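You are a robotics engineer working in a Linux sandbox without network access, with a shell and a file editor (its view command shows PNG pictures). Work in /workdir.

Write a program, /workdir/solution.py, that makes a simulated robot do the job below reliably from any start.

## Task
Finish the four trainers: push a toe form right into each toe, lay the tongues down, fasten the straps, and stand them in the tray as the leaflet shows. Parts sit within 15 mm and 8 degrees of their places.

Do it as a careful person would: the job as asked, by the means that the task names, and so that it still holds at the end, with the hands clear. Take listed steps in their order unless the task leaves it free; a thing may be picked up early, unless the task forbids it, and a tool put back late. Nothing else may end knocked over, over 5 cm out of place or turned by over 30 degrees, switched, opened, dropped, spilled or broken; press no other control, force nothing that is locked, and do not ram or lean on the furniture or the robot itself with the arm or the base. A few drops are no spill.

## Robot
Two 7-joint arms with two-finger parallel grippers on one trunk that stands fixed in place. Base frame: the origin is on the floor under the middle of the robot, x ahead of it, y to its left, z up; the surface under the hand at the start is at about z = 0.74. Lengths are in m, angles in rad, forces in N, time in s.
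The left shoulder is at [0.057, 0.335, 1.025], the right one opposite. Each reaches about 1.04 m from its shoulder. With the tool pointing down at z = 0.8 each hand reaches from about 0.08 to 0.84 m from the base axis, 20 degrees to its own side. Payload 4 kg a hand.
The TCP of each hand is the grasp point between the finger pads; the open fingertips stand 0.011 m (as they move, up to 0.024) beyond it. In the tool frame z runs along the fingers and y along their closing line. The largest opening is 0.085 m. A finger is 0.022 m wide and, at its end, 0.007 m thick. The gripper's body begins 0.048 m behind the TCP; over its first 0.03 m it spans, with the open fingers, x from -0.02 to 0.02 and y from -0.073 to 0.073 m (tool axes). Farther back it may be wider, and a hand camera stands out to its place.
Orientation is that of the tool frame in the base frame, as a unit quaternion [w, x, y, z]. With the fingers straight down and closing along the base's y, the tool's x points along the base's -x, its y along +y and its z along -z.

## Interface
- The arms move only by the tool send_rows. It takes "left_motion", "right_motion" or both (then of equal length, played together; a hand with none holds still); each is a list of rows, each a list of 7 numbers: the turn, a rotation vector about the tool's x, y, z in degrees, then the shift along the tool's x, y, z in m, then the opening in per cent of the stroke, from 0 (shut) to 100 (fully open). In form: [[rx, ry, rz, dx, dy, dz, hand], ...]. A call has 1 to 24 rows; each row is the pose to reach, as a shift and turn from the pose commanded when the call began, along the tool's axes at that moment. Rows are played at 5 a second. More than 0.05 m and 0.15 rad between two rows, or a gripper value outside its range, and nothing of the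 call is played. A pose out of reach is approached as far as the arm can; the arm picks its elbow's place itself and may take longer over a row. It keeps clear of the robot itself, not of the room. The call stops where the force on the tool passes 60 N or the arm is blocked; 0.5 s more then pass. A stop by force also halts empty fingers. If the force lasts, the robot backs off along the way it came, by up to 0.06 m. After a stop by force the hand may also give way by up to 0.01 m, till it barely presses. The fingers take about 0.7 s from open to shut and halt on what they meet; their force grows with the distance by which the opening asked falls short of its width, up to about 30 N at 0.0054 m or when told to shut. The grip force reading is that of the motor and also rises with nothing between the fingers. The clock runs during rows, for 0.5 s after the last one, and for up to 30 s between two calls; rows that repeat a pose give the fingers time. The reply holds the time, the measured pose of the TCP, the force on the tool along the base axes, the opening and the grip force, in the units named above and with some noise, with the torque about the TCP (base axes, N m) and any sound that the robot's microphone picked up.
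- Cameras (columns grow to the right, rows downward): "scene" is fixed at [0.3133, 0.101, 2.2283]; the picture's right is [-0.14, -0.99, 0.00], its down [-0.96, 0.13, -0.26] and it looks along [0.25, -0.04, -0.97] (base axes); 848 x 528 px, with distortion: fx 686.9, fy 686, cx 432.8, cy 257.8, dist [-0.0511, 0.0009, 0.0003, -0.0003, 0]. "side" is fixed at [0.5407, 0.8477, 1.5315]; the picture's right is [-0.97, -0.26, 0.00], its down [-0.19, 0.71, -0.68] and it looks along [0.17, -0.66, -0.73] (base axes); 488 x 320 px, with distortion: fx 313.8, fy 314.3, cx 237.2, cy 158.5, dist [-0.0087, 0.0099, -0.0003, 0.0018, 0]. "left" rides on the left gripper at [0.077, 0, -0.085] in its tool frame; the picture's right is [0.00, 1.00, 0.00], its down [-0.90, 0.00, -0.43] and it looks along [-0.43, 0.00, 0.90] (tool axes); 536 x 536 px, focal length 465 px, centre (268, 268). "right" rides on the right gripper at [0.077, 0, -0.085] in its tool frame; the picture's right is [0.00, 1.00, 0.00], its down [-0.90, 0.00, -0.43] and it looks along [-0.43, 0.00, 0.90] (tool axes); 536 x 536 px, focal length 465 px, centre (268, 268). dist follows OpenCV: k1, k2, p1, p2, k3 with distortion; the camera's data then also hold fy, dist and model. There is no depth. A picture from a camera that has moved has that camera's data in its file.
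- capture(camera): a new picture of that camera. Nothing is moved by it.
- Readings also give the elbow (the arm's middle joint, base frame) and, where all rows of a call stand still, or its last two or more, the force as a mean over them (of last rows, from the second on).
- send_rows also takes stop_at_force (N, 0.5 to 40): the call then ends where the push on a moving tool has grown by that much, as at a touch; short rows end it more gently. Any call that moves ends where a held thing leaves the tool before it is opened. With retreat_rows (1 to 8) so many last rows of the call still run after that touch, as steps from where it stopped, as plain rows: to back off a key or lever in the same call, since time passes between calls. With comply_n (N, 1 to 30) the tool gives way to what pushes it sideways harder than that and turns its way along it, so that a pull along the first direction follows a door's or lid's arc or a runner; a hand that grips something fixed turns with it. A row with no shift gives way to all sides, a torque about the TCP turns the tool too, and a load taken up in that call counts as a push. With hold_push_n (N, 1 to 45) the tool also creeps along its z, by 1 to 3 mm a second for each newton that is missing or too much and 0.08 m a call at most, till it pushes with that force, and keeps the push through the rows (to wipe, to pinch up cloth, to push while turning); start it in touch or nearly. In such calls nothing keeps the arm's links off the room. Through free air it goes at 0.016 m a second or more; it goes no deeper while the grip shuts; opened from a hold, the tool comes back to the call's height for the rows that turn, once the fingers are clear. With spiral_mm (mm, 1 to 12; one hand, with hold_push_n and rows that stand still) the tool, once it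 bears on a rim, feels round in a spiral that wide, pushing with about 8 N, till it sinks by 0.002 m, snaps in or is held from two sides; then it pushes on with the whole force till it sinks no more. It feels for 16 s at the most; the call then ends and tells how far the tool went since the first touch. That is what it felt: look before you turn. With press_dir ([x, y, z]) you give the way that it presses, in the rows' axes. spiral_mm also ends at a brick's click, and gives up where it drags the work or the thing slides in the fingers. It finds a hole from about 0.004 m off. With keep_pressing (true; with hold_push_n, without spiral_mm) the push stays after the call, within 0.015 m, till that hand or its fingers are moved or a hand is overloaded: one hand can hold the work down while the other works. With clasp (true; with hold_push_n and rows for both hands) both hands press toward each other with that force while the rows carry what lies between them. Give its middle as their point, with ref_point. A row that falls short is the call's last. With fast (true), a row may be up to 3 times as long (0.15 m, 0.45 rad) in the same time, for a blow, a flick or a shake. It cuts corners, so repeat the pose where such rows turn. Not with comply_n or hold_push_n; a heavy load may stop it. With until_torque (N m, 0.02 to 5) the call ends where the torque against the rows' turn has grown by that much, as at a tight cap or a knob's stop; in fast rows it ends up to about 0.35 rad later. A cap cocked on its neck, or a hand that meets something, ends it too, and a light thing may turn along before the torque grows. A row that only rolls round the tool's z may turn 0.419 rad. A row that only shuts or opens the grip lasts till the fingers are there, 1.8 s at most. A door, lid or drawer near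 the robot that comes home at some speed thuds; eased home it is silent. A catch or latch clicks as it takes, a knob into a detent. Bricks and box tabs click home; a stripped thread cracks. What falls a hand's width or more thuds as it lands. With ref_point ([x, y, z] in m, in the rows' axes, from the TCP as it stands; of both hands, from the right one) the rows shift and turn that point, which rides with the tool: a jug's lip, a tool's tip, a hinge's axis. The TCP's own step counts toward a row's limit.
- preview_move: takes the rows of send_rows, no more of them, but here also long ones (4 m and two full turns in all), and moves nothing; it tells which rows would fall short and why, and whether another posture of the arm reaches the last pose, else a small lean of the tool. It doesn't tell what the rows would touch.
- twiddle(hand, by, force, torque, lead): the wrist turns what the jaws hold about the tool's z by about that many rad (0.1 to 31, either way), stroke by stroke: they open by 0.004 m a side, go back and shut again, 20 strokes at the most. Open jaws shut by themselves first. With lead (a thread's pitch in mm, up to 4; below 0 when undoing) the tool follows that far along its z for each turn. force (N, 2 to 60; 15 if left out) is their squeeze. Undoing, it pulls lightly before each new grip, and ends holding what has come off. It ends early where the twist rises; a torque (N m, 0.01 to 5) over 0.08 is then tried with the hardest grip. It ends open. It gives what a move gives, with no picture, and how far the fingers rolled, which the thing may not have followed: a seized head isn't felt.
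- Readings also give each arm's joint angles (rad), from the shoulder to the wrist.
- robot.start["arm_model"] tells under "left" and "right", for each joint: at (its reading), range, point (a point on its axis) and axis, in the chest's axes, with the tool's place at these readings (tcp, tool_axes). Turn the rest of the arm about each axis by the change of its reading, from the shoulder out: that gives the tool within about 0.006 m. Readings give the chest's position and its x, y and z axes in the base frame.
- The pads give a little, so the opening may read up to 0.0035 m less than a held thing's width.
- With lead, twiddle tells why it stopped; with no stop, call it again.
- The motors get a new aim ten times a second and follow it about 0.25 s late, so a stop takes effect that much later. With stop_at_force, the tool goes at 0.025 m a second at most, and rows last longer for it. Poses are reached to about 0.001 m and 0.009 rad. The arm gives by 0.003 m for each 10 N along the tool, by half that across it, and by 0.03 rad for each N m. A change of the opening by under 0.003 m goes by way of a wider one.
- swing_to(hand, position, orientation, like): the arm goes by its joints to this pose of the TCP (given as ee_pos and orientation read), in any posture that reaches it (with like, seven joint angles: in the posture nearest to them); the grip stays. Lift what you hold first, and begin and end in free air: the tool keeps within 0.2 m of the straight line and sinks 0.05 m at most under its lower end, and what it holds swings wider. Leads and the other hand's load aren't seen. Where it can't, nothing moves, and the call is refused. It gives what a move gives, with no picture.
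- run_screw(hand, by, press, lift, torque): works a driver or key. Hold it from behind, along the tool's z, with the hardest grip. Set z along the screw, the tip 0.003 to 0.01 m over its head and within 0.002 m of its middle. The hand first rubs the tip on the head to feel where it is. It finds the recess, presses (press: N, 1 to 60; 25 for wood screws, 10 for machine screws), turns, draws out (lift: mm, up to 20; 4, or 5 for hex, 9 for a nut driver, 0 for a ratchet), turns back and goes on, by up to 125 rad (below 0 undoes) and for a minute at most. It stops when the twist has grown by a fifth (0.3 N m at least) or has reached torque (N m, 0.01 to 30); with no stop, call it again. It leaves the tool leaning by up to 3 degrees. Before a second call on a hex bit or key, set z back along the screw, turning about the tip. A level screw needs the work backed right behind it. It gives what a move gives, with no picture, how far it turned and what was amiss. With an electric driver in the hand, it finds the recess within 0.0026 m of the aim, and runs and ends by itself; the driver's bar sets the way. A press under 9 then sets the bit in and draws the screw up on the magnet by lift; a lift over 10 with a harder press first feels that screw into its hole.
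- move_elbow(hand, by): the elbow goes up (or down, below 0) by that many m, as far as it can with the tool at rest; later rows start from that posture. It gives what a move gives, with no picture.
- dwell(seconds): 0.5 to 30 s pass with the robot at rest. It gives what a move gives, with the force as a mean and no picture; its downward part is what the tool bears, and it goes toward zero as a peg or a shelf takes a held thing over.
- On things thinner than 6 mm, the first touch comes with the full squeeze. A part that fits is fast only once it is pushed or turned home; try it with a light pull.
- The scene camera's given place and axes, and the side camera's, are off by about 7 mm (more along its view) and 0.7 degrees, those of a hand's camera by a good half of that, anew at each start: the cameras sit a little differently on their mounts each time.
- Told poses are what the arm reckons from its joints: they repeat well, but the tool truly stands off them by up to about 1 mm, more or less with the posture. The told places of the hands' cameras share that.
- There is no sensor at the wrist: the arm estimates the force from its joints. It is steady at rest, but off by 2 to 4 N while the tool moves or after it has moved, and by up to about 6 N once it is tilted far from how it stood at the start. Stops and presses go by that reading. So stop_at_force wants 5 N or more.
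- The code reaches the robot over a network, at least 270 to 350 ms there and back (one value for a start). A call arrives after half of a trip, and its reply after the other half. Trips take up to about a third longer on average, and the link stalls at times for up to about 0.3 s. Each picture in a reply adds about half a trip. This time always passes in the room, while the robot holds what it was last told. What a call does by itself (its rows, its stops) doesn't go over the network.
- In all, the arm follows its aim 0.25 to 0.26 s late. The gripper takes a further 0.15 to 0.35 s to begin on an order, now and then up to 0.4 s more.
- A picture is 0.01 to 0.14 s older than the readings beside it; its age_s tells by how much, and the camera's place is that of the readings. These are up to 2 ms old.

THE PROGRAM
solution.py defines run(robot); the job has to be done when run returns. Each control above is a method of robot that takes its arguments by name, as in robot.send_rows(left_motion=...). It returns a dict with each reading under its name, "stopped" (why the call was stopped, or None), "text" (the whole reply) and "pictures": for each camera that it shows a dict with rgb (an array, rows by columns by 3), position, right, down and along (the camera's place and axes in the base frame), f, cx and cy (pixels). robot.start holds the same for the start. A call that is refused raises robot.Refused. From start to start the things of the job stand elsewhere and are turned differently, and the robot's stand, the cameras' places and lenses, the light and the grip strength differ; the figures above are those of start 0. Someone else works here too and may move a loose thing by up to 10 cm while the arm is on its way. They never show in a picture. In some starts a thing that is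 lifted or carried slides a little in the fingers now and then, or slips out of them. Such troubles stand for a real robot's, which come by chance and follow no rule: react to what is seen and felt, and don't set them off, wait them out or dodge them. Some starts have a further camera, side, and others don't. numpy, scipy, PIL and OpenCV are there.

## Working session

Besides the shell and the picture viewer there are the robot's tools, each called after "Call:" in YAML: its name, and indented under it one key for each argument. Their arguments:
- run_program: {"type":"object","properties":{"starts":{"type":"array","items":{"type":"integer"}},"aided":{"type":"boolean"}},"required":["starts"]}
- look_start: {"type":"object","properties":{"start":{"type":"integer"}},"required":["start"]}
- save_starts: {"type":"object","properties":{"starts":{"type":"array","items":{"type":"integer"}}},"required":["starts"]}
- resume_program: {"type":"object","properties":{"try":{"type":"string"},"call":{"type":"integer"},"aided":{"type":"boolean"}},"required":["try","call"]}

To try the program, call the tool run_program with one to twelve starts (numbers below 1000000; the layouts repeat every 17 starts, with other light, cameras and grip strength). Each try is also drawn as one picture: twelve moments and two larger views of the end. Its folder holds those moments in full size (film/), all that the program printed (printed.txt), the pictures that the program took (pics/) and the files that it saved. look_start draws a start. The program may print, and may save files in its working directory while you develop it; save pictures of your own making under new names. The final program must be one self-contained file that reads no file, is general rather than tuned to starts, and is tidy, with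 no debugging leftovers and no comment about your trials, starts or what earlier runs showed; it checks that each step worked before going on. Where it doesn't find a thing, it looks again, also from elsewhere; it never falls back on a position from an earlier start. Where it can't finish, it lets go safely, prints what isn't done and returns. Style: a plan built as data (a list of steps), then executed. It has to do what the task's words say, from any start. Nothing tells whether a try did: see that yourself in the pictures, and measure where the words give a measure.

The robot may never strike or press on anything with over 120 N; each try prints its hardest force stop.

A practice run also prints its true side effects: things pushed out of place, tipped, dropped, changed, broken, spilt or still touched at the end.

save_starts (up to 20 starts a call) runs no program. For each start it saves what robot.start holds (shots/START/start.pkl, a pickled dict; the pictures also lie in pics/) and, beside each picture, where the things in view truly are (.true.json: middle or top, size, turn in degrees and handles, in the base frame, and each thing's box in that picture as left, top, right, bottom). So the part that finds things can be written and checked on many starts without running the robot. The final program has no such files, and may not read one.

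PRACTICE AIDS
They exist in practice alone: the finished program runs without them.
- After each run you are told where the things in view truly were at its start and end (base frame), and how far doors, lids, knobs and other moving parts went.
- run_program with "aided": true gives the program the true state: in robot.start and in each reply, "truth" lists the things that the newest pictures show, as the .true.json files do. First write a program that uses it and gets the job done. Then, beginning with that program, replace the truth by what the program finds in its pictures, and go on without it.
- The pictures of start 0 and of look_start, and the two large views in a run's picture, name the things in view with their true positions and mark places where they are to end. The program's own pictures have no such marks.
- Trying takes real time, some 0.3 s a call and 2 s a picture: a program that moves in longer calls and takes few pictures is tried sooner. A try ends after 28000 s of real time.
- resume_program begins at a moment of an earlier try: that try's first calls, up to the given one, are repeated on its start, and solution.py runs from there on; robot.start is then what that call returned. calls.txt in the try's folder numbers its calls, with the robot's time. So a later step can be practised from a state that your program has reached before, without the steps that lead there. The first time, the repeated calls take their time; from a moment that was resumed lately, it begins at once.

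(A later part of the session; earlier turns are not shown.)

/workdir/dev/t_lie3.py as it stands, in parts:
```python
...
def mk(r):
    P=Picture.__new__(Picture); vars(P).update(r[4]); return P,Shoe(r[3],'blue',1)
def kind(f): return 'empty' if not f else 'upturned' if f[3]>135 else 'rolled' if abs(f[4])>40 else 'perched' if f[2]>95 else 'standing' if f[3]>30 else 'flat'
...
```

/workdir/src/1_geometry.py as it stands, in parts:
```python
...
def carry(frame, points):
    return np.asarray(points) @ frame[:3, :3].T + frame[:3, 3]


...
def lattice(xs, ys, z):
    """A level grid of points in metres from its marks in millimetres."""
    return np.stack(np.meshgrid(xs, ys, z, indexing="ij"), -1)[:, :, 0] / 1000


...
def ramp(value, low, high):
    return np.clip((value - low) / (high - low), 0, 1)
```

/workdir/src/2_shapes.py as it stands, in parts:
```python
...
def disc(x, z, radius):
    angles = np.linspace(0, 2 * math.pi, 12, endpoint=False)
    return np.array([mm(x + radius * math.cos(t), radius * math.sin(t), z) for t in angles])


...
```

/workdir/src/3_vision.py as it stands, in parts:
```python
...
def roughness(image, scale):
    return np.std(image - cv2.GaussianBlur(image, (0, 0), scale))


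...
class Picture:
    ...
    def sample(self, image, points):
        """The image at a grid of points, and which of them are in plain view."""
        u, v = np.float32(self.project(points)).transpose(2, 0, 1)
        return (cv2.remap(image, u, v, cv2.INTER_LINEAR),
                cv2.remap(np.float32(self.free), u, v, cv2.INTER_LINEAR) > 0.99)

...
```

```bash
cd /workdir && sed -n 301,600p src/8_*.py; cat src/9_*.py
```

```text
    def nudge_form(self, form, chosen):
        hand, (hover, down, push, away, leave) = self.begin(chosen, "get at a toe form")
        hand.must_move(hover)
        self.glance(hand, form)
        hand.must_move(down, 0.005, touch=8)
        if hand.move(push, 0.005, touch=8):
            form.pose = chosen.purpose
            hand.must_move(away, 0.012)
            hand.must_move(leave)

    def free_spots(self, planner, near):
        """Places in the tray with room for a form to settle, the nearest first."""
        tray = self.bench.tray
        away = 180 * round(heading(tray.pose) / 180)
        spots = [tray.bay(bay) @ level(0, 0, away) @ level(x, 0, yaw) for bay in range(4)
                 for x in (0.04, 0) for yaw in (0, 15, -15, 30, -30)]
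        return sorted((spot for spot in spots if planner.room_for(Form(spot).cloud()) > 0.006),
                      key=lambda spot: apart(spot, near)[0] + 2 * apart(spot, tray.pose)[0])

    def plan_flips(self, planner, form):
        """Ways to set an upturned form down on its nose, so that it settles the right way up."""
        flips = planner.ranked(
            replace(option, cost=option.cost + number / 10)
            for number, spot in enumerate(self.free_spots(planner, form.pose))
            for hand in self.hands for grip in FLIP_GRIPS
            for option in set_downs(hand, grip, replace(form, pose=spot @ ON_NOSE @ inverse(UPTURN))))
        return require(list(itertools.islice(flips, 12)), "turn a toe form over")

    def extract_form(self, shoe, x):
        """Take a form that has rolled over out of a shoe and lay it in the tray."""
        pinch, planner = require(self.best(extractions, shoe, x), f"reach into the {shoe}"), self.bench.planner()
        hand, grip = pinch.hand, pinch.purpose
        lying = pose(mm(0, 0, 36), turn("y", 22)) @ ON_SIDE
        downs = planner.ranked(option for spot in self.free_spots(planner, shoe.pose)[:8]
                               for option in set_downs(hand, grip, Form(spot @ lying)))
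        chosen = require(next(filter(None, (planner.linked(pinch, down) for down in downs)), None),
                         f"take a toe form out of the {shoe}")
        self.move_form(Form(None), chosen, shoe)

    def handiest_form(self, ways_in):
        hand = ways_in[0].hand

        def effort(form):
            planner = self.bench.planner(form)
            if self.plan_delivery(planner, form, ways_in):
                return self.tries[form] - 6
            if self.bench.tray.holds(form.pose[:3, 3]):
                return self.tries[form] - 4
            pick = planner.best(picks(hand, form, carry_grips(form)))
            other_side = abs(form.pose[1, 3] - hand.arm.shoulder[1]) > 0.35
            return self.tries[form] / 3 + (pick.cost / 4 if pick else 2) + 5 * other_side

        if not self.bench.forms:
            self.bench.forms.append(Form(self.bench.tray.pose))
            self.bench.missing.update(self.bench.forms)
        return min(self.bench.forms, key=effort)

    def put_form_in(self, shoe):
        """Lead a form into the shoe; first push or turn it till it can be gripped from behind."""
        def plan_ways_in():
            ways = [self.best(insertions, shoe, grip) for grip in LEAD_GRIPS]
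            return require(list(filter(None, ways)), f"reach into the {shoe}")

        for _ in range(10):
            form = self.handiest_form(plan_ways_in())
            self.tries[form] += 1
            self.look_at(form)
            planner = self.bench.planner(form)
            ways = self.plan_flips(planner, form) if form.upturned else plan_ways_in()
            lies_free = planner.room_for(form.cloud()) > 0.001
            delivery = lies_free and self.plan_delivery(planner, form, ways)
            if delivery and not form.upturned:
                return self.insert_form(form, shoe, delivery)
            if move := delivery or self.plan_staging(planner, form, ways):
                self.move_form(form, move)
            elif not self.clear_space(form):
                self.nudge_form(form, self.plan_nudge(planner, form))
        raise Setback("got no toe form into the hand")

    def work_fork(self, hand, legs):
        for leg, touch in zip(legs, (12, 12, None)):
            hand.set_gap(leg.gap)
            hand.move(leg.goals, 0.005 if touch else 0.008, touch)
        self.rise(hand)

    def ease_form(self, shoe, family):
        chosen = self.best(family, shoe)
        hand = self.begin(chosen, f"reach into the {shoe}")[0]
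        self.glance(hand, shoe)
        self.work_fork(hand, chosen.legs)

    # Work on a shoe

    def stroke(self, shoe, family, force, *details):
        chosen = self.best(family, shoe, *details)
        hand, (lead, stroke, away, _) = self.begin(chosen, f"work on the {shoe}")
        hand.must_move(lead)
        self.glance(hand, shoe)
        hand.move(stroke, 0.005, touch=force)
        if math.dist(hand.pose[:3, 3], stroke[-1][:3, 3]) < 0.015:
            hand.set_gap(chosen.legs[2].gap)
            hand.set_gap(chosen.legs[1].gap)
            hand.must_move(away, 0.02)
        self.rise(hand)
        return chosen

    def fill(self, shoe):
        """Bring the form one stage on, by another means if the last one gained nothing."""
        self.make_room(shoe)
        seat, before = shoe.seat, self.seats.get(shoe)
        stalled = seat and before and seat.lie == before.lie and (
            seat.shortfall >= before.shortfall - 4)
        self.seats[shoe], self.tries[shoe] = seat, self.tries[shoe] + 1 if stalled else 0
        if not seat:
            return self.put_form_in(shoe)
        push = partial(self.stroke, shoe, form_pushes, 12, seat)
        press = partial(self.stroke, shoe, form_presses, 9, seat)
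        edge = partial(self.stroke, shoe, heel_strokes, 9)
        ease, tip = (partial(self.ease_form, shoe, family) for family in (form_easings, form_tippings))
        extracts = [partial(self.extract_form, shoe, x) for x in (-47, -40, -55)]
        if seat.lie != "flat":
            means = {"perched": [ease, ease, extracts[0]], "standing": [tip, ease, tip, push],
                     "rolled": [*extracts, tip, push]}[seat.lie]
        elif seat.shortfall > 55 or seat.shortfall > 46 and abs(seat.skew) > 7:
            means = [edge, edge, push]
        elif seat.shortfall > 46:
            means = [push, edge]
        elif seat.shortfall < 15 and abs(seat.skew) > 5.5:
            means = [partial(self.stroke, shoe, form_steerings, 10, seat)] * 2 + [push]
        else:
            means = [press, push] if 4.5 < seat.shortfall < 15 else [push, press]
        return means[self.tries[shoe] % len(means)]()

    def lay_tongue(self, shoe):
        self.make_room(shoe)
        self.bench.fruitless.append(self.stroke(shoe, tongue_strokes, 7))
        shoe.tongue_down = True

    def fasten_strap(self, shoe):
        self.make_room(shoe)
        self.bench.fruitless.append(self.stroke(shoe, strap_strokes, 9))
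        shoe.strapped = True

    # Moving shoes

    def move_shoe(self, shoe, chosen):
        hand, (hover, down, lift, way, lower, away, leave) = self.begin(chosen, f"move the {shoe}")
        grip = chosen.purpose[0]
        hand.must_move(hover)
        self.glance(hand, shoe)
        hand.must_move(down, 0.005, touch=12)
        hand.take(shoe, grip)
        for goals, step in ((lift, 0.012), (way + lower[:1], 0.03)):
            hand.feel_hold()
            hand.must_move(goals, step)
        hand.feel_hold()
        hand.move([shifted(lower[-1], z=-0.002)], 0.005, touch=7)
        self.let_go(hand)
        hand.must_move(away[1:], 0.012)
        hand.must_move(leave)

    def work_cost(self, planner, shoe):
        """The cost of the work that is left to do on a shoe where it stands."""
        families = [] if shoe.seat else [insertions]
        families += [] if shoe.filled else [heel_strokes, form_pushes, form_presses]
        families += [] if shoe.tongue_down else [tongue_strokes]
        families += [] if shoe.strapped else [
            lambda hand, at: strap_strokes(hand, replace(at, tongue_down=True))]
        families += [lambda hand, at: shoe_moves(hand, replace(at, tongue_down=True, strapped=True),
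                                                 at.pose, SHOE_GRIPS, [0.04])]
        worst = 0
        for family in families:
            chosen = planner.best(option for hand in self.hands for option in family(hand, shoe))
            if not chosen:
                return math.inf
            worst = max(worst, chosen.cost)
        return worst

    def shift_shoe(self, planner, shoe, cost_at, farthest=60):
        """Slide a shoe to the least costly place nearby. False if there is none."""
        def best_move(there, grips, heights):
            return planner.best(option for hand in self.hands
                                for option in shoe_moves(hand, shoe, there.pose, grips, heights))

        yaw = heading(shoe.pose)
        changes = sorted((math.hypot(x, y, straighten * yaw) / 40, x, y, straighten)
                         for x in range(-200, farthest + 1, 20) for y in range(-90, 91, 15)
                         for straighten in (0, 0.5, 1))
        moves = []
        for cost, x, y, straighten in changes:
            there = replace(shoe, pose=level(*(shoe.pose[:2, 3] + mm(x, y)), yaw * (1 - straighten),
                                             TABLE_Z))
            if not self.bench.table.bears(there.cloud()) or planner.room_for(there.cloud()) < 0.006:
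                continue
            cost += cost_at(there)
            if math.isfinite(cost):
                move = best_move(there, SHOE_GRIPS, (0.008, 0.04)) or best_move(there, COLLAR_GRIPS, (0,))
                moves += [replace(move, cost=cost + move.cost)] if move else []
            if len(moves) == 15:
                break
        if moves:
            self.move_shoe(shoe, cheapest(moves))
            self.look_at(shoe)
        return bool(moves)

    def make_room(self, shoe):
        """Shift a shoe if the work cannot be done where it stands."""
        planner = self.bench.planner(shoe)
        if math.isinf(self.work_cost(planner, shoe)):
            require(self.shift_shoe(planner, shoe, partial(self.work_cost, planner)),
                    f"make room round the {shoe}")

    def clear_space(self, form):
        """Shift a shoe that a form has fallen close beside. False if there is none to shift."""
        def hindrance(shoe):
            along, across = np.abs(carry(inverse(shoe.pose), form.pose[:3, 3])[:2])
            return math.inf if along < 0.14 and across < 0.112 else 0

        for shoe in sorted(self.bench.shoes, key=lambda shoe: apart(shoe.pose, form.pose)[0]):
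            if hindrance(shoe):
                self.look_at(shoe)
                if self.shift_shoe(self.bench.planner(shoe, form), shoe, hindrance, 200):
                    return True
        return False

    def bay_of(self, shoe):
        return self.bench.tray.bay(BAY_ORDER.index((shoe.colour, shoe.side)))

    def stands_in_bay(self, shoe):
        distance, angle = apart(shoe.pose, self.bay_of(shoe))
        return distance < 0.008 and angle < 4

    def plan_carry(self, shoe):
        """The move into the shoe's bay, or into another bay from which that one can be reached."""
        planner, goal = self.bench.planner(shoe), self.bay_of(shoe)

        def move(start, end):
            return planner.best(option for hand in self.hands for option in shoe_moves(
                hand, replace(shoe, pose=start), end, SHOE_GRIPS, (0.04, 0.125, 0.19)))

        direct = move(shoe.pose, goal)
        if direct:
            return direct
        stops = [self.bench.tray.bay(bay) @ level(0, 0, yaw) for bay in range(4) for yaw in (0, 180)]
        relays = [(first.cost + second.cost, first) for stop in stops
                  if planner.room_for(replace(shoe, pose=shifted(stop, z=0.03)).cloud()) > 0
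                  and (first := move(shoe.pose, stop)) and (second := move(stop, goal))]
        return min(relays, key=lambda entry: entry[0], default=(0, None))[1]

    def put_in_tray(self, shoe):
        self.look_at(self.bench.tray)
        self.move_shoe(shoe, self.plan_carry(shoe))


# ---------------------------------------------------------------------------------- the plan

@dataclass
class Step:
    words: str
    shoe: Shoe
    act: object
    is_done: object


def make_plan(worker):
    """The task's steps in its order, each for all the shoes, and a last look at every shoe."""
    shoes = sorted(worker.bench.shoes, key=lambda shoe: -shoe.pose[1, 3])

    def stretch(shoe):
        hand = min(worker.hands, key=lambda hand: math.dist(hand.arm.shoulder, shoe.pose[:3, 3]))
        return math.dist(hand.arm.shoulder, worker.bay_of(shoe)[:3, 3])

    stages = [("toe form in the {}", shoes, worker.fill, lambda shoe: shoe.filled),
              ("tongue of the {} down", shoes, worker.lay_tongue, lambda shoe: shoe.tongue_down),
              ("strap of the {} fastened", shoes, worker.fasten_strap, lambda shoe: shoe.strapped),
              ("{} in its bay", sorted(shoes, key=stretch, reverse=True), worker.put_in_tray,
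               worker.stands_in_bay)]
    work = [Step(words.format(shoe), shoe, act, is_done)
            for words, order, act, is_done in stages for shoe in order]
    last_checks = [step for shoe in shoes for step in work[len(shoes):] if step.shoe is shoe]
    return work + last_checks


def carry_out(worker, step, rounds=12):
    """Look, act and look again till the step is seen to be done."""
    worker.bench.fruitless.clear()
    for left in range(rounds, -1, -1):
        try:
            worker.inspect(step.shoe)
            if step.is_done(step.shoe):
                return True
            if left:
                step.act(step.shoe)
        except Setback as setback:
            print(f"{step.words}: {setback}")
            worker.recover()
    return False


def run(robot):
    worker = Worker(robot)
    try:
        worker.survey()
        given_up = set()
        for step in make_plan(worker):
            if step.shoe not in given_up and not carry_out(worker, step):
                given_up.add(step.shoe)
                print(f"not done: {step.words}, and what comes after it for that trainer")
    except Setback as setback:
        print(f"not done: the whole job, since {setback}")
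    for hand in worker.hands:
        with suppress(Setback):
            worker.retire(hand)
```

```bash
cd /workdir && cat dev/build.sh dev/log.py dev/x4.py dev/s.py; cat dev/t_lie3.py dev/t_lie2.py
```

```text
#!/bin/bash
# build.sh [log] : concatenates src/ into solution.py, with the development logging if asked
cd /workdir; cat src/*.py > solution.py; for x in "$@"; do cat dev/$x.py >> solution.py; done; python3 -c "import ast;ast.parse(open('solution.py').read())" && wc -l solution.py


# ======================= development logging (not part of the solution) =======================
import pickle as _pk, copy as _cp, time as _tm, traceback as _tb, sys as _sys
class _Spy:
    def __init__(s, r): s.r = r; s.start = r.start; s.Refused = r.Refused; s.n = 0; s.t = 0; s.truth = []; s.prev = {}; s.worker = None; s.hold = (None,); s.setbacks = 0
    def __getattr__(s, name):
        f = getattr(s.r, name)
        def call(**kw):
            s.n += 1
            try: rep = f(**kw)
            except s.r.Refused as e:
                print(f'   #{s.n} REFUSED {name} {e}'); raise
            s.t = rep.get('t', s.t)
            if rep.get('truth'): s.truth = rep['truth']; s.watch()
            odd = [l for l in rep['text'].split('\n') if l and not l.startswith(('left_', 'right_', 'chest', 't:', 'stops so')) and 'joints allow' not in l]
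            if name != 'capture' and (odd or rep['stopped']):
                h = kw.get('hand') or ('left' if 'left_motion' in kw else 'right')
                print(f'   #{s.n} {name}', ' | '.join(odd)[:260], rep[h + '_contact_force'])
            if name != 'capture' and s.worker and s.truth and hasattr(s.worker, 'bench'):
                try: s.detail(name, kw, rep)
                except Exception as e: print('LOG', repr(e))
            if name == 'capture':
                w = s.worker; h = [h for h in w.hands if h.side == kw['camera']][0]
                stack = [f.name for f in _tb.extract_stack()][::-1]
                tag = '<'.join(n for n in stack[1:stack.index('run')] if n not in ('capture', 'picture', 'call', 'show', 'wrapper', '<listcomp>', '<genexpr>'))
                dump = lambda t: (type(t).__name__, {k: v for k, v in vars(t).items() if k != 'seat'})
                _pk.dump(dict(tag=tag, t=s.t, shot={k: v for k, v in rep['pictures'][h.side].items() if k != 'rgb'}, side=h.side, mount=h.mount, gap=h.gap, load=dump(h.load) if h.load else None, things=[dump(t) for t in w.bench.things()], truth=s.truth), open(f'cap_{s.n:03d}.pkl', 'wb'))
            return rep
        return call
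    def detail(s, name, kw, rep):
        side = kw.get('hand') or ('left' if 'left_motion' in kw else 'right'); h = [h for h in s.worker.hands if h.side == side][0]
        w, x, y, z = rep[side + '_orientation']; T = pose(rep[side + '_ee_pos'], Rotation.from_quat((x, y, z, w)).as_matrix())
        stack = [f for f in _tb.extract_stack() if hasattr(Worker, f.name) or f.name == '_run']
        out = f'#{s.n} t{s.t:.0f} {stack[-1].name}:{stack[-1].lineno} {side[0]} {np.round(T[:3,3],3)} g{1000*rep[side + "_finger_gap"]:.1f} F{rep[side + "_contact_force"]}'
        near = sorted((t for t in s.truth if 'yaw' in t and t['name'] != 'pair tray'), key=lambda t: math.dist(t['centre'], T[:3, 3]))
        if h.load:
            want = 'toe form' if isinstance(h.load, Form) else str(h.load); P = T @ h.load.pose
            t = [t for t in near if t['name'] == want]
            if t:
                t = t[0]; off = np.round(1000 * carry(inverse(P), t['centre']) - (0, 0, 20 if want == 'toe form' else 53)); tilt = t['tilt'] - math.degrees(math.acos(min(1, P[2, 2])))
                out += f' inhand {off} dtilt {tilt:.0f} dyaw {wrapped(t["yaw"] + 90 - heading(P)):.0f}'
                key = np.r_[off, tilt / 2]
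                if s.hold[0] is not h.load: s.hold = (h.load, np.zeros(4))
                if np.abs(key - s.hold[1]).max() > 4: print('      INHAND', out); s.hold = (h.load, key)
        shoe = [t for t in near if t['name'].endswith('trainer')]
        if shoe and math.dist(shoe[0]['centre'], T[:3, 3]) < 0.16:
            k = [k for k in s.worker.bench.shoes if str(k) == shoe[0]['name']]
            if k: out += ' | ' + s.about(k[0])
        open('detail.txt', 'a').write(out + '\n')
    def watch(s):
        k = 0
        for t in s.truth:
            if 'yaw' not in t: continue
            key = t['name']
            if key == 'toe form':
                key += str(k); k += 1
                if sum(u['name'] == 'toe form' for u in s.truth) < 4: continue
            p = np.array(t['centre']); q = s.prev.get(key); s.prev[key] = p
            if q is not None and np.linalg.norm(p - q) > 0.006 and q[2] < 0.80 and p[2] < 0.80 and not any(h.load and math.dist(h.pose[:3, 3], q) < 0.07 for h in s.worker.hands):
                print(f'      #{s.n} TRUE MOVE {key} {q} -> {p} yaw {t["yaw"]} tilt {t["tilt"]}')
    def about(s, thing):
        name = {'form': 'toe form', 'tray': 'pair tray'}.get(str(thing), str(thing))
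        out = f'{thing} ({thing.pose[0,3]:.3f},{thing.pose[1,3]:.3f},{heading(thing.pose):.0f})'
        ts = [t for t in s.truth if t['name'] == name]
        if not ts: return out
        t = min(ts, key=lambda t: math.dist(t['centre'][:2], thing.pose[:2, 3])); T = level(*t['centre'][:2], t['yaw'] + 90, 0.74)
        out += ' err(%.1f,%.1f,%.1f) z%.3f tilt%s' % (*(thing.pose[:2, 3] - T[:2, 3]) * 1000, wrapped(heading(thing.pose) - heading(T)), t['foot_top_z'][0], t['tilt'])
        if isinstance(thing, Shoe):
            out += ' T/S ' + str([k['now'] for part in ('tongue', 'strap') for k in s.truth if k['name'] == name[:-7] + part])
            for f in s.truth:
                if f['name'] == 'toe form' and math.dist(f['centre'], t['centre']) < 0.075:
                    out += f" form {np.round(carry(inverse(T), f['centre']) * 1000)} t{f['tilt']} y{wrapped(f['yaw'] - t['yaw']):.0f}"
        return out
def _wrap(name, spy):
    f = getattr(Worker, name)
    def show(a):
        if isinstance(a, Motion):
            R = a.legs[0].goals[-1]; g = a.purpose[0] if isinstance(a.purpose, tuple) else a.purpose
            pred = f' -> ({g[0,3]:.3f},{g[1,3]:.3f},{heading(g):.0f})' if isinstance(g, np.ndarray) else ''
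            return pred + f'[{a.hand.side} cost {a.cost:.1f} at {np.round(R[:3,3],3)} yaw {heading(R):.0f} tilt {math.degrees(math.acos(-R[2,2])):.0f} roll {math.degrees(math.asin(R[2,1])):.0f}]'
        return getattr(a, 'side', None) if isinstance(a, Hand) else getattr(a, '__name__', str(a))
    def wrapper(self, *a, **k):
        if name not in ('look_at', 'inspect'): print(f'#{spy.n} t{spy.t:.0f} {name}', *[show(x) for x in a if not isinstance(x, np.ndarray)])
        r = f(self, *a, **k)
        if name == 'look_at': print(f'  #{spy.n} saw', spy.about(a[0]))
        if name == 'inspect': print('       state', *(('None', 0) if not a[0].seat else (a[0].seat.lie, 0) if a[0].seat.lie != 'flat' else (a[0].seat.shortfall, a[0].seat.skew)), int(a[0].tongue_down), int(a[0].strapped))
        if name == 'recover':
            spy.setbacks = spy.setbacks + 1
            if spy.setbacks > 14: raise RuntimeError('too many setbacks')
        return r
    setattr(Worker, name, wrapper)
_run = run
def run(robot):
    spy = _Spy(robot); init = Worker.__init__
    def spied(self, r): spy.worker = self; init(self, r)
    Worker.__init__ = spied
    for n in ('look_at', 'inspect', 'move_form', 'insert_form', 'put_back', 'nudge_form', 'put_form_in', 'stroke', 'ease_form', 'move_shoe', 'search', 'recover', 'read_label', 'right_shoe', 'extract_form'):
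        if hasattr(Worker, n): _wrap(n, spy)
    try: _run(spy)
    except Exception: print(_tb.format_exc())
    print('END', spy.n, 'calls', spy.t, 's; cpu', round(_tm.process_time()))
    print('\n' * 2490)


# ================= experiment: steering and drops =================
import random as _rd
np.set_printoptions(precision=3, suppress=True, linewidth=200)
def _run(spy):
    W = Worker(spy); B = W.bench; W.survey(); rng = _rd.Random(int(1e6 * B.tray.pose[0, 3]))
    def forms_true(): return [t for t in spy.truth if t['name'] == 'toe form']
    def tp(t): return level(*t['centre'][:2], t['yaw'] + 90, max(t['foot_top_z'][0], 0.74))
    look = W.look_at
    def quick_look(thing):
        if not isinstance(thing, Form): return look(thing)
        thing.pose = tp(min(forms_true(), key=lambda t: math.dist(t['centre'], thing.pose[:3, 3])))
    W.look_at = quick_look; W.glance = lambda hand, thing: None
    shoes = sorted(B.shoes, key=lambda s: -s.pose[1, 3]); shoe = shoes[1]
    carry_out(W, Step('fill', shoe, W.fill, lambda s: s.filled))
    def tail():
        t = [t for t in spy.truth if t['name'] == str(shoe)][0]; shoe.pose = tp(t)
        f = min(forms_true(), key=lambda f: math.dist(f['centre'], t['centre']))
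        return 1000 * carry(inverse(shoe.pose), f['centre'])[1] - 55 * math.sin(math.radians(f['yaw'] - t['yaw']))
    def steer(y1, gap, z, xin, k):
        y0 = tail(); print('STEER', round(y0), '->', y1, 'gap', gap, 'z', z, 'x', xin, 'k', k)
        def at(x, y, z): return (x, y, z, aim(0, 8, k * y))
        fam = lambda hand, s: [strokes(hand, s, s, 0, [at(-32, 0, 125)], [at(-32, 0, z), at(-25, y0, z), at(xin, y0, z), at(xin, y1, z), at(-26, y1, z)], [at(-32, 0, z), at(-32, 0, 125)], (gap, gap))]
        hand, (lead, stroke, away, _) = W.begin(W.best(fam, shoe), 'steer'); hand.must_move(lead)
        for g in stroke:
            hand.move([g], 0.005, touch=10); print('    ', spy.about(shoe).split('trainer')[1][20:], round(hand.gap * 1000))
        hand.move(away, 0.01); W.rise(hand)
    if shoe.filled:
        for side, gap, z, xin, k in ((1, 0.024, 55, -8, 0.8), (-1, 0.024, 52, -6, 0.8), (1, 0.020, 56, -6, 0)):
            with suppress(Setback):
                steer(21 * side, 0.022, 54, -7, 0.8); W.inspect(shoe)
                steer(-3 * side, gap, z, xin, k); print('RESULT tail', round(tail()))
    drops = [0]; odd = []
    things = B.things; B.things = lambda *but: things(*but) + odd
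    def drop(form, target, chosen):
        hand, (hover, down, lift, way, arrive, near, *_) = W.begin(chosen, 'pick')
        hand.must_move(hover + down, 0.02); hand.take(form, chosen.purpose[0]); B.forms.remove(form)
        path = subdivided(hand.asked_pose, lift, 0.013) + way + arrive * 8 + subdivided(arrive[-1], near, 0.015)
        k = rng.randrange(5, len(path)); hand.move(path[:k - 3], 0.041); part = (path + [path[-1]] * 3)[k - 3:k + 3]
        rows = [np.r_[Rotation.from_matrix(c[:3, :3]).as_rotvec(degrees=True), c[:3, 3], 53 if i < 2 else 70].tolist() for i, c in enumerate(inverse(hand.asked_pose) @ np.array(part))]
        before = [t['centre'] for t in forms_true() if t['centre'][2] < 0.79 or any(math.dist(t['centre'], o.pose[:3, 3]) < 0.04 for o in odd)]
        F = path[k] @ hand.load.pose; hand.load = None
        hand.read(spy.send_rows(**{hand.side + '_motion': rows})); hand.asked_pose, hand.asked_gap = hand.pose, 0.0595
        hand.move([hand.pose] * 6); hand.set_gap(0.085); W.rise(hand); W.retire(hand); drops[0] += 1
        new = [t for t in forms_true() if all(math.dist(t['centre'], b) > 0.012 for b in before)]
        print(f'DROP #{spy.n} row {k}/{2 + len(way)} at', F[:3, 3], 'dip %.0f' % math.degrees(math.acos(F[2, 2])), 'rel', (1000 * carry(inverse(target.pose), F[:3, 3])).round(), 'front', B.table.front.round(3), '=>', [(t['centre'], t['yaw'], t['tilt']) for t in new])
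        for t in new[:1]:
            near_shoe = min(B.shoes, key=lambda s: math.dist(s.pose[:3, 3], t['centre']))
            print('     by', near_shoe, (1000 * carry(inverse(near_shoe.pose), t['centre'])).round(), 'tray', (1000 * carry(inverse(B.tray.pose), t['centre'])).round(), [k['now'] for k in spy.truth if k['name'].endswith(('strap', 'tongue'))])
            if t['centre'][2] < 0.7: continue
            if t['tilt'] < 3 and t['centre'][2] < 0.77: B.forms.append(Form(tp(t))); continue
            odd.append(Form(level(*t['centre'][:2], t['yaw'] + 90, t['centre'][2] - 0.02)))
            spot = np.array(t['centre'])
            for yaw, slant in ((0, 8), (50, 35), (-50, 35)):
                for h in sorted(W.hands, key=lambda h: abs(h.arm.shoulder[1] - spot[1] + yaw / 250)):
                    m = B.planner().best([o for o in looks(h, spot, 0.34, B.table, [yaw]) if o.cost - abs(yaw) / 60 > slant / 10 - 0.35])
                    if m: W.begin(m, 'look')[0].capture(); break
    W.insert_form = drop
    while B.forms and drops[0] < 8:
        try: W.put_form_in(rng.choice([s for s in shoes if s is not shoe and any(abs(f.pose[1, 3] - s.pose[1, 3]) < 0.45 for f in B.forms) and W.best(insertions, s)]))
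        except Setback as e: print('SETBACK', e); W.recover(); drops[0] += 1
"""s.py RUN [start ...] : one compact line per try"""
import sys,re,glob
run=sys.argv[1]; want=sys.argv[2:]
for d in sorted(glob.glob(f'/workdir/runs/{run}_start*')):
    s=d.split('_start')[1]
    if want and s not in want: continue
    o=[]; last=None; act=None
    for l in open(d+'/printed.txt'):
        l=l.rstrip()
        if not l.strip(' .'): continue
        m=re.match(r'#(\d+) t\d+ (\w+) ?(.*)',l)
        if m:
            n,fn,rest=m.groups()
            k={'insert_form':'P','move_form':'D','put_back':'back','pick_form':'P','set_form_down':'D','nudge_form':'N','search':'?','recover':None,'read_label':None,'move_shoe':'M','ease_form':'E','extract_form':'X','right_shoe':'RS'}.get(fn,fn)
            if fn=='put_form_in': k='\n  #'+n+' I:'+''.join(w[0] for w in rest.split()[:2])
            if fn=='stroke': k={'heel_strokes':'H','form_pushes':'U','form_presses':'S','form_steerings':'Y','tongue_strokes':'T','strap_strokes':'St'}.get(rest.split()[3],rest.split()[3])
            if 'form_tippings' in rest: k='Tip'
            if fn=='move_shoe': k='M'+''.join(w[0] for w in rest.split()[:2])
            if fn=='search': k='?'+''.join(w[0] for w in rest.split()[:2])
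            if k: o.append(k); act=fn if fn!='search' else act
            if k in('T','St'): act=None
            continue
        m=re.match(r'  #(\d+) saw (\w)\w+ (\w)\w+ trainer.* form \[(.*?)\] (t\d+ y-?\d+)',l)
        if m:
            st='('+','.join(x.rstrip('.') for x in m.group(4).split())+' '+m.group(5)+')'
            if act in('pick_form','insert_form','stroke','put_form_in','ease_form'): o.append(st if st!=last else '='); last=st; act=None; show=True
            else: show=False
            continue
        if l.startswith('  #') and 'saw' in l: show=False; continue
        if l.startswith('       state'):
            if show and o[-1]!='=': o[-1]+='s'+'/'.join(x.replace('.0','') for x in l.split()[1:3])
            continue
        if 'TRUE MOVE' in l:
            continue
        if 'INHAND' in l: o.append('~'); continue
        m=re.match(r'   #(\d+) (\w+) (.*)',l)
        if m:
            t=m.group(3); k='t' if 'as much as was asked' in t else 'LEFT' if 'left the' in t or 'leaves' in t else 'reach' if 'out of reach' in t else 'thud' if 'thud' in t else 'click' if 'click' in t else m.group(2)[:3]+':'+t[:40]
            if k!='click': o.append(k+('#'+m.group(1) if k!='t' else ''))
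            continue
        if l.startswith('not done'): o.append('ND'); continue
        if l.startswith('END'): o.append('\n  '+l); continue
        if l.startswith(('  File','    ','Traceback')): continue
        o.append('['+l.split(': ')[-1].replace(' trainer','').replace('the ','').replace('is not where it was','moved').replace('found no way to','noway').replace('is nowhere to be seen','unseen').replace('has no proper hold','nohold')[:48]+']')
    out=' '.join(o)
    out=re.sub(r'( \S+(?: \S+){0,9}?)\1{2,}',lambda m:m.group(1)+'...x%d'%(len(m.group(0))//len(m.group(1))),out)
    print('==',s,out)
import sys; sys.path.insert(0,'/workdir/dev')
from env import *
R=[r for f in sorted(glob.glob('/workdir/dev/seats_*.pkl')) for r in pickle.load(open(f,'rb'))]
def mk(r):
    P=Picture.__new__(Picture); vars(P).update(r[4]); return P,Shoe(r[3],'blue',1)
def kind(f): return 'empty' if not f else 'upturned' if f[3]>135 else 'rolled' if abs(f[4])>40 else 'perched' if f[2]>95 else 'standing' if f[3]>30 else 'flat'
if __name__=='__main__':
    ims=[]
    for r in R:
        if kind(r[2]) in('rolled','perched','upturned'):
            P,s=mk(r); im=P.sample(P.bright,carry(s.pose,lattice(np.arange(40,-110,-0.6),np.arange(45,-45,-0.6),61.5)))[0]
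            im=np.uint8(np.clip(im/1.5,0,1)**0.7*255); cv2.putText(im,f'{r[0][1:3]}_{r[0][9:]}#{r[1]}',(0,12),0,0.45,0,1); cv2.putText(im,str(r[2]).replace(' ',''),(0,245),0,0.4,0,1); ims.append(im)
    ims=ims[:20]; ims+=[np.zeros_like(ims[0])]*(-len(ims)%10)
    cv2.imwrite('/workdir/v/show.png',np.vstack([np.hstack(ims[i:i+10]) for i in range(0,len(ims),10)]))
import sys; sys.path.insert(0,'/workdir/dev')
from env import *
from multiprocessing import Pool
def one(run):
    seen=set(); rows=[]
    for n,d in caps(run).items():
        if not d['tag'].startswith(('look_at<inspect','drop')) or d['load']: continue
        cam=tool_of(d['shot'])@d['mount']
        if cam[2,2]>-0.93: continue
        loose=[Shoe(**v) for k,v in d['things'] if k=='Shoe']
        aimed=cam[:3,3]+cam[:3,2]*0.3
        th=min(loose,key=lambda t:math.dist(t.pose[:2,3],aimed[:2]))
        if math.dist(th.pose[:2,3],aimed[:2])>0.06 or th.tongue_down: continue
        name=str(th); T=[t for t in d['truth'] if t['name']==name]
        if not T or T[0]['tilt']>10: continue
        TP=true_pose(T[0])
        f=[(*(carry(inverse(TP),f['centre'])*1000).round().astype(int).tolist(),f['tilt'],round(wrapped(f['yaw']-T[0]['yaw']))) for f in d['truth'] if f['name']=='toe form' and math.dist(f['centre'][:2],T[0]['centre'][:2])<0.06]
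        key=(run,name,tuple((round(x[0]/5),round(x[3]/8)) for x in f))
        if key in seen or len(f)>1: continue
        seen.add(key); P=pic_of(d)
        th.pose=TP; mask=P.besides([t for t in loose if t is not th]); th=fit(th,[(P,mask)],0.004)[1]
        Q=Picture.__new__(Picture); Q.camera,Q.focus,Q.centre=P.camera,P.focus,P.centre-(150,100); Q.bright=P.bright[100:420,150:390].copy(); Q.free=P.free[100:420,150:390].copy()
        rows.append((run,n,f[0] if f else None,th.pose,vars(Q)))
    return rows
if __name__=='__main__':
    with Pool(2) as p: R=sum(p.map(one,sys.argv[2:]),[])
    pickle.dump(R,open(f'/workdir/dev/seats_{sys.argv[1]}.pkl','wb')); print(len(R))
```

```bash
cd /workdir && cat dev/env.py dev/plantest.py dev/planall.sh dev/ed.py; cat dev/t_inspect.py; ls dev; ls runs | tail -30; du -sh runs
```

```text
"""loads the parts in src/ as one module namespace, for offline tests"""
import glob,sys,pickle,json,time
sys.path.insert(0,'/workdir/dev')
exec(compile(''.join(open(f).read() for f in sorted(glob.glob('/workdir/src/*.py'))),'solution','exec'))
from mont import mont
np.set_printoptions(precision=3,suppress=True,linewidth=220)
def true_pose(t): return level(t['centre'][0],t['centre'][1],t['yaw']+90,t['foot_top_z'][0])
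def overlay(P,rgb,things):
    im=rgb[:,:,::-1].copy()
    for t in things:
        if t is None: continue
        c=P.draw(t); c[c==1]=0
        e=(c!=np.roll(c,1,0))|(c!=np.roll(c,1,1)); im[e]=(0,0,255)
    return im
class FakeRobot:
    class Refused(Exception): pass
    def __init__(s,start): s.start=start
def layout(s):
    T={}
    for f in sorted(glob.glob(f'/workdir/shots/{s}/pics/*.true.json')):
        j=json.load(open(f)); j=j['things'] if isinstance(j,dict) and 'things' in j else j
        for t in j:
            if 'yaw' in t: T[(t['name'],round(t['centre'][0],2),round(t['centre'][1],2))]=t
    T=list(T.values())
    shoes=[Shoe(true_pose(t),t['name'].split()[0],1 if 'right' in t['name'] else -1) for t in T if t['name'].endswith('trainer')]
    forms=[Form(true_pose(t)) for t in T if t['name']=='toe form']
    tray=[Tray(true_pose(t)) for t in T if 'tray' in t['name']][0]
    R=FakeRobot(pickle.load(open(f'/workdir/shots/{s}/start.pkl','rb')))
    return R,shoes,forms,tray,Table(0.486 if tray.pose[0,3]<0.675 else 0.536,-0.482,0.782)
def caps(run):
    """the captures of a run: dicts with rgb filled in, keyed by call number"""
    fs=sorted(glob.glob(f'/workdir/runs/{run}/cap_*.pkl'),key=lambda f:int(f.split('_')[-1][:-4]))
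    ps=sorted((p for p in glob.glob(f'/workdir/runs/{run}/pics/*.png') if '/000_' not in p),key=lambda p:int(p.split('/')[-1].split('_')[0]))
    out={}
    for f,p in zip(fs,ps):
        d=pickle.load(open(f,'rb')); [v.pop(q,0) for k,v in d['things'] for q in ('filled','shortfall','skew','seat')]; d['png']=p; out[int(f.split('_')[-1][:-4])]=d
    assert len(fs)==len(ps),(len(fs),len(ps))
    return out
def rgb_of(d): return cv2.imread(d['png'])[:,:,::-1].copy()
def pic_of(d): return Picture(dict(d['shot'],rgb=rgb_of(d)),d['mount'],d['gap'])
def worker_at(run,n):
    d=caps(run)[n]; s=int(run.split('start')[1])%17
    R,shoes,forms,tray,table=layout(s); W=Worker(R); B=W.bench; B.table=table
    for k,v in d['things']:
        t=globals()[k](**v)
        if k=='Shoe': B.shoes.append(t)
        elif k=='Form': B.forms.append(t)
        elif k=='Tray': B.tray=t
        else: B.leaflet=t
    return W,B,d
def desc(t): return f'{t} ({t.pose[0,3]:.3f},{t.pose[1,3]:.3f},{t.pose[2,3]:.3f},{heading(t.pose):.0f})'
import sys; sys.path.insert(0,'/workdir/dev')
from env import *
c=lambda m: ' - ' if m is None else f'{m.hand.side[0]}{m.cost:.1f}'
def fake(W,o):
    B=W.bench; W.look_at=lambda t:None
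    rows=lambda m:len(subdivided(m.legs[2].goals[-1],m.legs[3].goals+m.legs[4].goals,0.04))
    h=lambda m:round(1000*(max(g[2,3] for g in m.legs[3].goals)-m.legs[1].goals[0][2,3]))
    def ins(f,s,m): o.append('I'+c(m)+f'[{rows(m)}r h{h(m)}]'); B.forms.remove(f)
    def down(f,m): o.append('D'+c(m)+f'[g{m.purpose[0].cost:.1f} {rows(m)}r h{h(m)}]'); B.forms.remove(f); B.forms.append(Form(m.purpose[1]))
    def nudge(f,m):
        require(m,'nudge'); o.append('N'+c(m)+f'({wrapped(heading(m.purpose)-heading(f.pose)):.0f},{(m.purpose-f.pose)[0,3]*1000:+.0f},{(m.purpose-f.pose)[1,3]*1000:+.0f})'); f.pose=m.purpose
    def mv(sh,m): o.append('M'+c(m)+f'[{m.purpose[0].width*1000:.0f},{apart(sh.pose,m.purpose[1])[0]*1000:.0f},h{(m.legs[3].goals[0][2,3]-m.legs[1].goals[0][2,3])*1000:.0f}]'); sh.pose=m.purpose[1]
    W.insert_form,W.move_form,W.nudge_form,W.move_shoe=ins,down,nudge,mv
if __name__=='__main__':
  for a in sys.argv[1:]:
    if '@' in a:
        W,B,d=worker_at('028_start'+a.split('@')[0],int(a.split('@')[1])); shoes=B.shoes
    else:
        s=int(a); R,shoes,forms,tray,table=layout(s); W=Worker(R); B=W.bench; B.table,B.shoes,B.forms,B.tray=table,shoes,forms,tray
        B.leaflet=Leaflet(pickle.load(open('/workdir/dev/leaflets.pkl','rb'))[s]); B.leaflet.pose[0,3]=max(B.leaflet.pose[0,3],0.915)
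    o=[]; t0=time.process_time(); fake(W,o)
    plan=make_plan(W)
    for st in plan[4-len(B.forms):4]:
      try: W.fill(st.shoe); o.append('|')
      except Setback as e: o.append('FAIL '+str(e)+str([desc(f) for f in B.forms]))
    print(a,' '.join(o),f'{time.process_time()-t0:.0f}s',flush=True)
#!/bin/bash
cd /workdir; export OMP_NUM_THREADS=1 OPENBLAS_NUM_THREADS=1
echo ${@:-$(seq 0 16)} | tr ' ' '\n' | xargs -P2 -I{} sh -c 'python3 dev/plantest.py {} 2>&1 | tail -1' | sort -n
def sub(p,a,b,cnt=1):
    p='/workdir/'+p; s=open(p).read(); assert a in s,(p,a); open(p,'w').write(s.replace(a,b,cnt))
def between(p,a,b,new):
    p='/workdir/'+p; s=open(p).read(); i=s.index(a); j=s.index(b,i) if b else len(s); open(p,'w').write(s[:i]+new+s[j:])
G,SH,V,A,PL,M,B,W,PN=['src/%s.py'%n for n in '1_geometry 2_shapes 3_vision 4_arms 5_planner 6_motions 7_bench 8_worker 9_plan'.split()]
import sys; sys.path.insert(0,'/workdir/dev')
from env import *
seen=set(); rows=[]
for run in sys.argv[1:]:
    for n,d in caps(run).items():
        if not d['tag'].startswith('look_at<inspect') or d['load']: continue
        cam=tool_of(d['shot'])@d['mount']
        things=[globals()[k](**v) for k,v in d['things']]
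        loose=[t for t in things if isinstance(t,(Shoe,Form))]
        aimed=cam[:3,3]+cam[:3,2]*0.34
        th=min((t for t in loose if isinstance(t,Shoe)),key=lambda t:math.dist(t.pose[:2,3],aimed[:2]))
        name=str(th); T=[t for t in d['truth'] if t['name']==name]
        if not T or T[0]['tilt']>10: continue
        TP=true_pose(T[0]); ts=[round(k['now']) for part in('tongue','strap') for k in d['truth'] if k['name']==name[:-7]+part]
        if not ts or ts[0]<30: continue
        f=[(*(carry(inverse(TP),f['centre'])*1000).round().astype(int).tolist(),f['tilt']) for f in d['truth'] if f['name']=='toe form' and math.dist(f['centre'],T[0]['centre'])<0.075]
        key=(run,name,tuple((round(x[0]/5),round(x[3]/8)) for x in f))
        if key in seen: continue
        seen.add(key); P=pic_of(d)
        th.pose=TP; th=fit(th,[(P,P.besides([t for t in loose if t is not th]))],0.004)[1]
        DBG=-1,-1; s=form_seat(P,th)
        kind='empty' if not f else 'steep' if f[0][3]>60 else 'up' if f[0][3]>30 else 'pitched' if f[0][2]>46 else 'flat' if f[0][0]<46 else 'seated'
        front = P.sample(P.bright, carry(th.pose, lattice(range(-30, 12), range(-9, 10), 50)))[0]
        rows.append((kind,*DBG,np.std(front - cv2.GaussianBlur(front, (0, 0), 4)),run[9:],n,f,s))
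for kind in ('empty','steep','up','pitched','flat','seated'):
    R=[r for r in rows if r[0]==kind]; A=np.array([r[1:4] for r in R])
    if not R: continue
    print(kind,len(R),*[np.percentile(A[:,i],(0,10,50,90,100)).round(3) for i in range(3)])
    bad=[r for r in R for s in [r[-1]] if (kind=='empty')!=(s is None) or s and s.standing!=(kind in('up','steep')) or s and not s.standing and s.shortfall>99]
    for r in bad[:4]: print('   BAD of',len(bad),np.round(r[1:4],3),*r[4:])
print([(r[6][0][0],int(r[7].shortfall)) for r in rows if r[0] in('seated','flat') and r[7] and r[7].shortfall<15])
build.sh
cal.py
crop.py
d.sh
e1.py
e2.py
e3.py
e4.py
e5.py
e6.py
e7.py
ed.py
env.py
errs.py
geo.py
inhand.py
last.sh
lay.py
leaflets.pkl
lib0.py
log.py
mont.py
mounts8.pkl
nudges.py
p.sh
picks.py
planall.sh
plantest.py
planview.py
s.py
seats_a.pkl
show.py
slips.py
straps.py
t_glance.py
t_inspect.py
t_lie.py
t_lie2.py
t_lie3.py
t_track.py
t_up.py
t_up2.py
views9.pkl
x0.py
x1.py
x1_027.py
x1_030.py
x2.py
x3.py
x4.py
x5.py
x5s.py
xs.sh
030_start138
030_start155
031_start102
031_start121
031_start124
031_start125
031_start128
031_start129
031_start130
031_start131
031_start132
031_start133
031_start134
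031_start135
032_start102
032_start122
032_start125
032_start128
032_start129
032_start132
032_start133
032_start135
033_start102
033_start122
033_start125
033_start128
033_start129
033_start132
033_start133
033_start135
3.2G	runs
```

```bash
cd /workdir && cat > dev/t_lie4.py <<'E'
from t_lie3 import *
def feats(P,shoe):
    def brightness(points): return P.sample(P.bright, carry(shoe.pose, points))[0]
    def find_disc(places, radius):
        places = places.reshape(-1, 3)
        inside, outside = (ramp(brightness(places[:, None] + disc(0, 0, size)), 0.35, 0.6) for size in (0.8 * radius, 1.3 * radius))
        contrasts = inside.mean(1) - outside[:, 2:-1].mean(1)
        return places[contrasts.argmax()], contrasts.max()
    st,c=find_disc(lattice(range(-52, 25), range(-16, 17), 61.5), 8)
    val=np.median(brightness(st+disc(0,0,3)[None]))
    along = brightness(st + lattice(range(-9, 10), range(-5, 6), 0)).max(1)
    lab=find_disc(lattice(range(-67, -53), range(-6, 7), 24), 9.8)[1]
    rough=roughness(brightness(lattice(range(-30, 12), range(-9, 10), 50)), 4)
    col=[(brightness(lattice(range(-60,-35),[s*y for y in range(24,29)],90))<0.5).mean() for s in(1,-1)]
    return np.array([c,st[0]*1000,st[1]*1000,val,(along > 0.6 * along.max()).sum(),lab,rough*10,*col])
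F={}
for r in R:
    F.setdefault(kind(r[2]),[]).append((feats(*mk(r)),r))
print('contrast x y val along label rough colL colR')
for k,v in F.items():
    A=np.array([a for a,_ in v]); print(k,len(v))
    if len(v)>30:
        for q in (0,5,50,95,100): print('   ',q,np.percentile(A,q,axis=0).round(2))
    else:
        for a,r in v: print('   ',a.round(2),r[0][:3],r[0][9:],r[1],r[2])
print('weak flats')
for a,r in F['flat']:
    if a[0]<0.75 or a[3]<0.7: print('   ',a.round(2),r[0][:3],r[0][9:],r[1],r[2])
E
cd dev && python3 t_lie4.py
```

```text
contrast x y val along label rough colL colR
empty 102
    0 [  0.28  22.   -16.     0.79  16.     0.97   0.07   0.     0.  ]
    5 [  0.28  23.   -16.     0.88  17.     0.99   0.07   0.     0.  ]
    50 [ 0.28 23.   15.    1.16 19.    1.    0.1   0.    0.  ]
    95 [ 0.33 24.   16.    1.47 19.    1.    0.13  0.01  0.  ]
    100 [ 0.44 24.   16.    1.87 19.    1.    0.14  0.02  0.  ]
standing 40
    0 [  0.35 -27.   -16.     0.21   5.     1.     0.41   0.     0.  ]
    5 [  0.36 -18.3  -14.1    0.36   5.     1.     0.57   0.     0.  ]
    50 [ 0.61 -3.    0.    0.65  7.    1.    1.53  0.    0.  ]
    95 [ 0.76  3.6  12.    1.35 17.1   1.    2.35  0.09  0.11]
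    100 [ 0.81 24.   12.    1.57 19.    1.    2.5   0.32  0.18]
flat 221
    0 [  0.58 -52.   -11.     0.6    9.     0.23   0.34   0.     0.  ]
    5 [  0.75 -38.    -6.     0.9   12.     0.49   0.4    0.     0.  ]
    50 [  0.91 -11.     0.     1.35  13.     1.     1.98   0.     0.  ]
    95 [ 0.99 18.    4.    1.88 16.    1.    3.06  0.    0.  ]
    100 [ 1.   20.   14.    2.07 17.    1.    3.44  0.04  0.02]
upturned 2
    [ 0.33 22.   -2.    1.56 12.    0.51  0.86  0.05  0.  ] 028 102 252 (-23, -9, 38, 152, -178)
    [ 0.43 23.    5.    1.92 16.    0.56  0.92  0.03  0.  ] 028 102 261 (-22, -9, 38, 152, -178)
perched 2
    [  0.33  24.   -14.     0.63  19.     1.     0.52   0.     0.  ] 028 124 93 (-2, -2, 98, 76, -3)
    [  0.6  -30.    -3.     0.68   5.     1.     2.23   0.28   0.04] 032 122 194 (-32, 0, 125, 58, 0)
rolled 9
    [  0.41 -52.     9.     0.48  19.     0.46   0.52   0.     0.  ] 028 125 261 (-25, -3, 63, 86, -77)
    [ 0.28 24.   15.    0.97 19.    0.14  0.67  0.    0.  ] 032 122 216 (-25, 7, 65, 102, 114)
    [ 0.45  2.   10.    0.44 19.    0.28  0.91  0.    0.  ] 032 122 238 (-21, 7, 64, 102, 116)
    [ 0.63  8.    0.    0.5  19.    0.35  0.87  0.    0.07] 032 125 180 (-26, -6, 65, 102, -110)
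    [ 0.28 23.   16.    1.03 19.    0.21  0.68  0.    0.58] 032 132 215 (-32, 9, 76, 66, 70)
    [ 0.67  4.    1.    0.53 14.    0.16  1.    0.02  0.  ] 032 132 275 (-23, 5, 65, 105, 114)
    [  0.35 -46.    11.     0.5   16.     0.26   0.57   0.     0.62] 032 133 262 (-27, 11, 74, 63, 67)
    [ 0.38  4.   10.    0.47  9.    0.47  0.81  0.    0.6 ] 032 133 311 (-28, 10, 74, 67, 72)
    [ 0.57  0.   -4.    0.61 16.    0.12  1.14  0.22  0.  ] 032 135 164 (-30, 4, 67, 101, 104)
weak flats
    [  0.71 -51.   -11.     1.62  14.     0.53   0.8    0.     0.  ] 026 120 370 (-20, -7, 51, 19, -4)
    [ 0.82 18.    3.    0.64 16.    1.    0.49  0.    0.  ] 026 127 124 (51, 2, 43, 1, -2)
    [ 0.69 18.    7.    0.65 16.    1.    0.46  0.    0.  ] 028 123 71 (51, 3, 43, 1, -6)
    [ 0.88 18.    3.    0.68 16.    1.    0.54  0.    0.  ] 028 127 130 (50, 1, 43, 1, -2)
    [ 0.67 17.    0.    0.99 12.    1.    0.46  0.01  0.  ] 028 127 220 (49, 1, 43, 1, -2)
    [ 0.58 18.   -1.    0.73  9.    1.    0.84  0.02  0.  ] 028 127 396 (52, -1, 43, 1, -1)
    [ 0.86 18.    2.    0.6  16.    1.    0.72  0.    0.  ] 031 128 147 (50, 2, 43, 1, -2)
    [  0.74  18.   -10.     0.94  16.     1.     0.68   0.     0.  ] 031 128 320 (50, -1, 43, 1, 13)
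    [ 0.73 20.   -9.    0.83 16.    1.    0.59  0.    0.  ] 031 128 330 (53, -2, 43, 2, 13)
    [  0.72 -52.    10.     1.49  13.     0.36   0.94   0.     0.  ] 031 128 476 (-23, 7, 51, 19, 2)
    [  0.75 -51.    14.     1.21  13.     0.23   0.85   0.     0.  ] 031 128 492 (-22, 6, 51, 19, -2)
    [ 0.7  18.   -6.    1.28 16.    1.    0.61  0.    0.  ] 031 132 370 (50, -4, 43, 1, 5)
    [  0.74 -48.   -10.     1.73  14.     0.5    0.91   0.     0.  ] 031 134 191 (-17, -7, 51, 18, -3)
```

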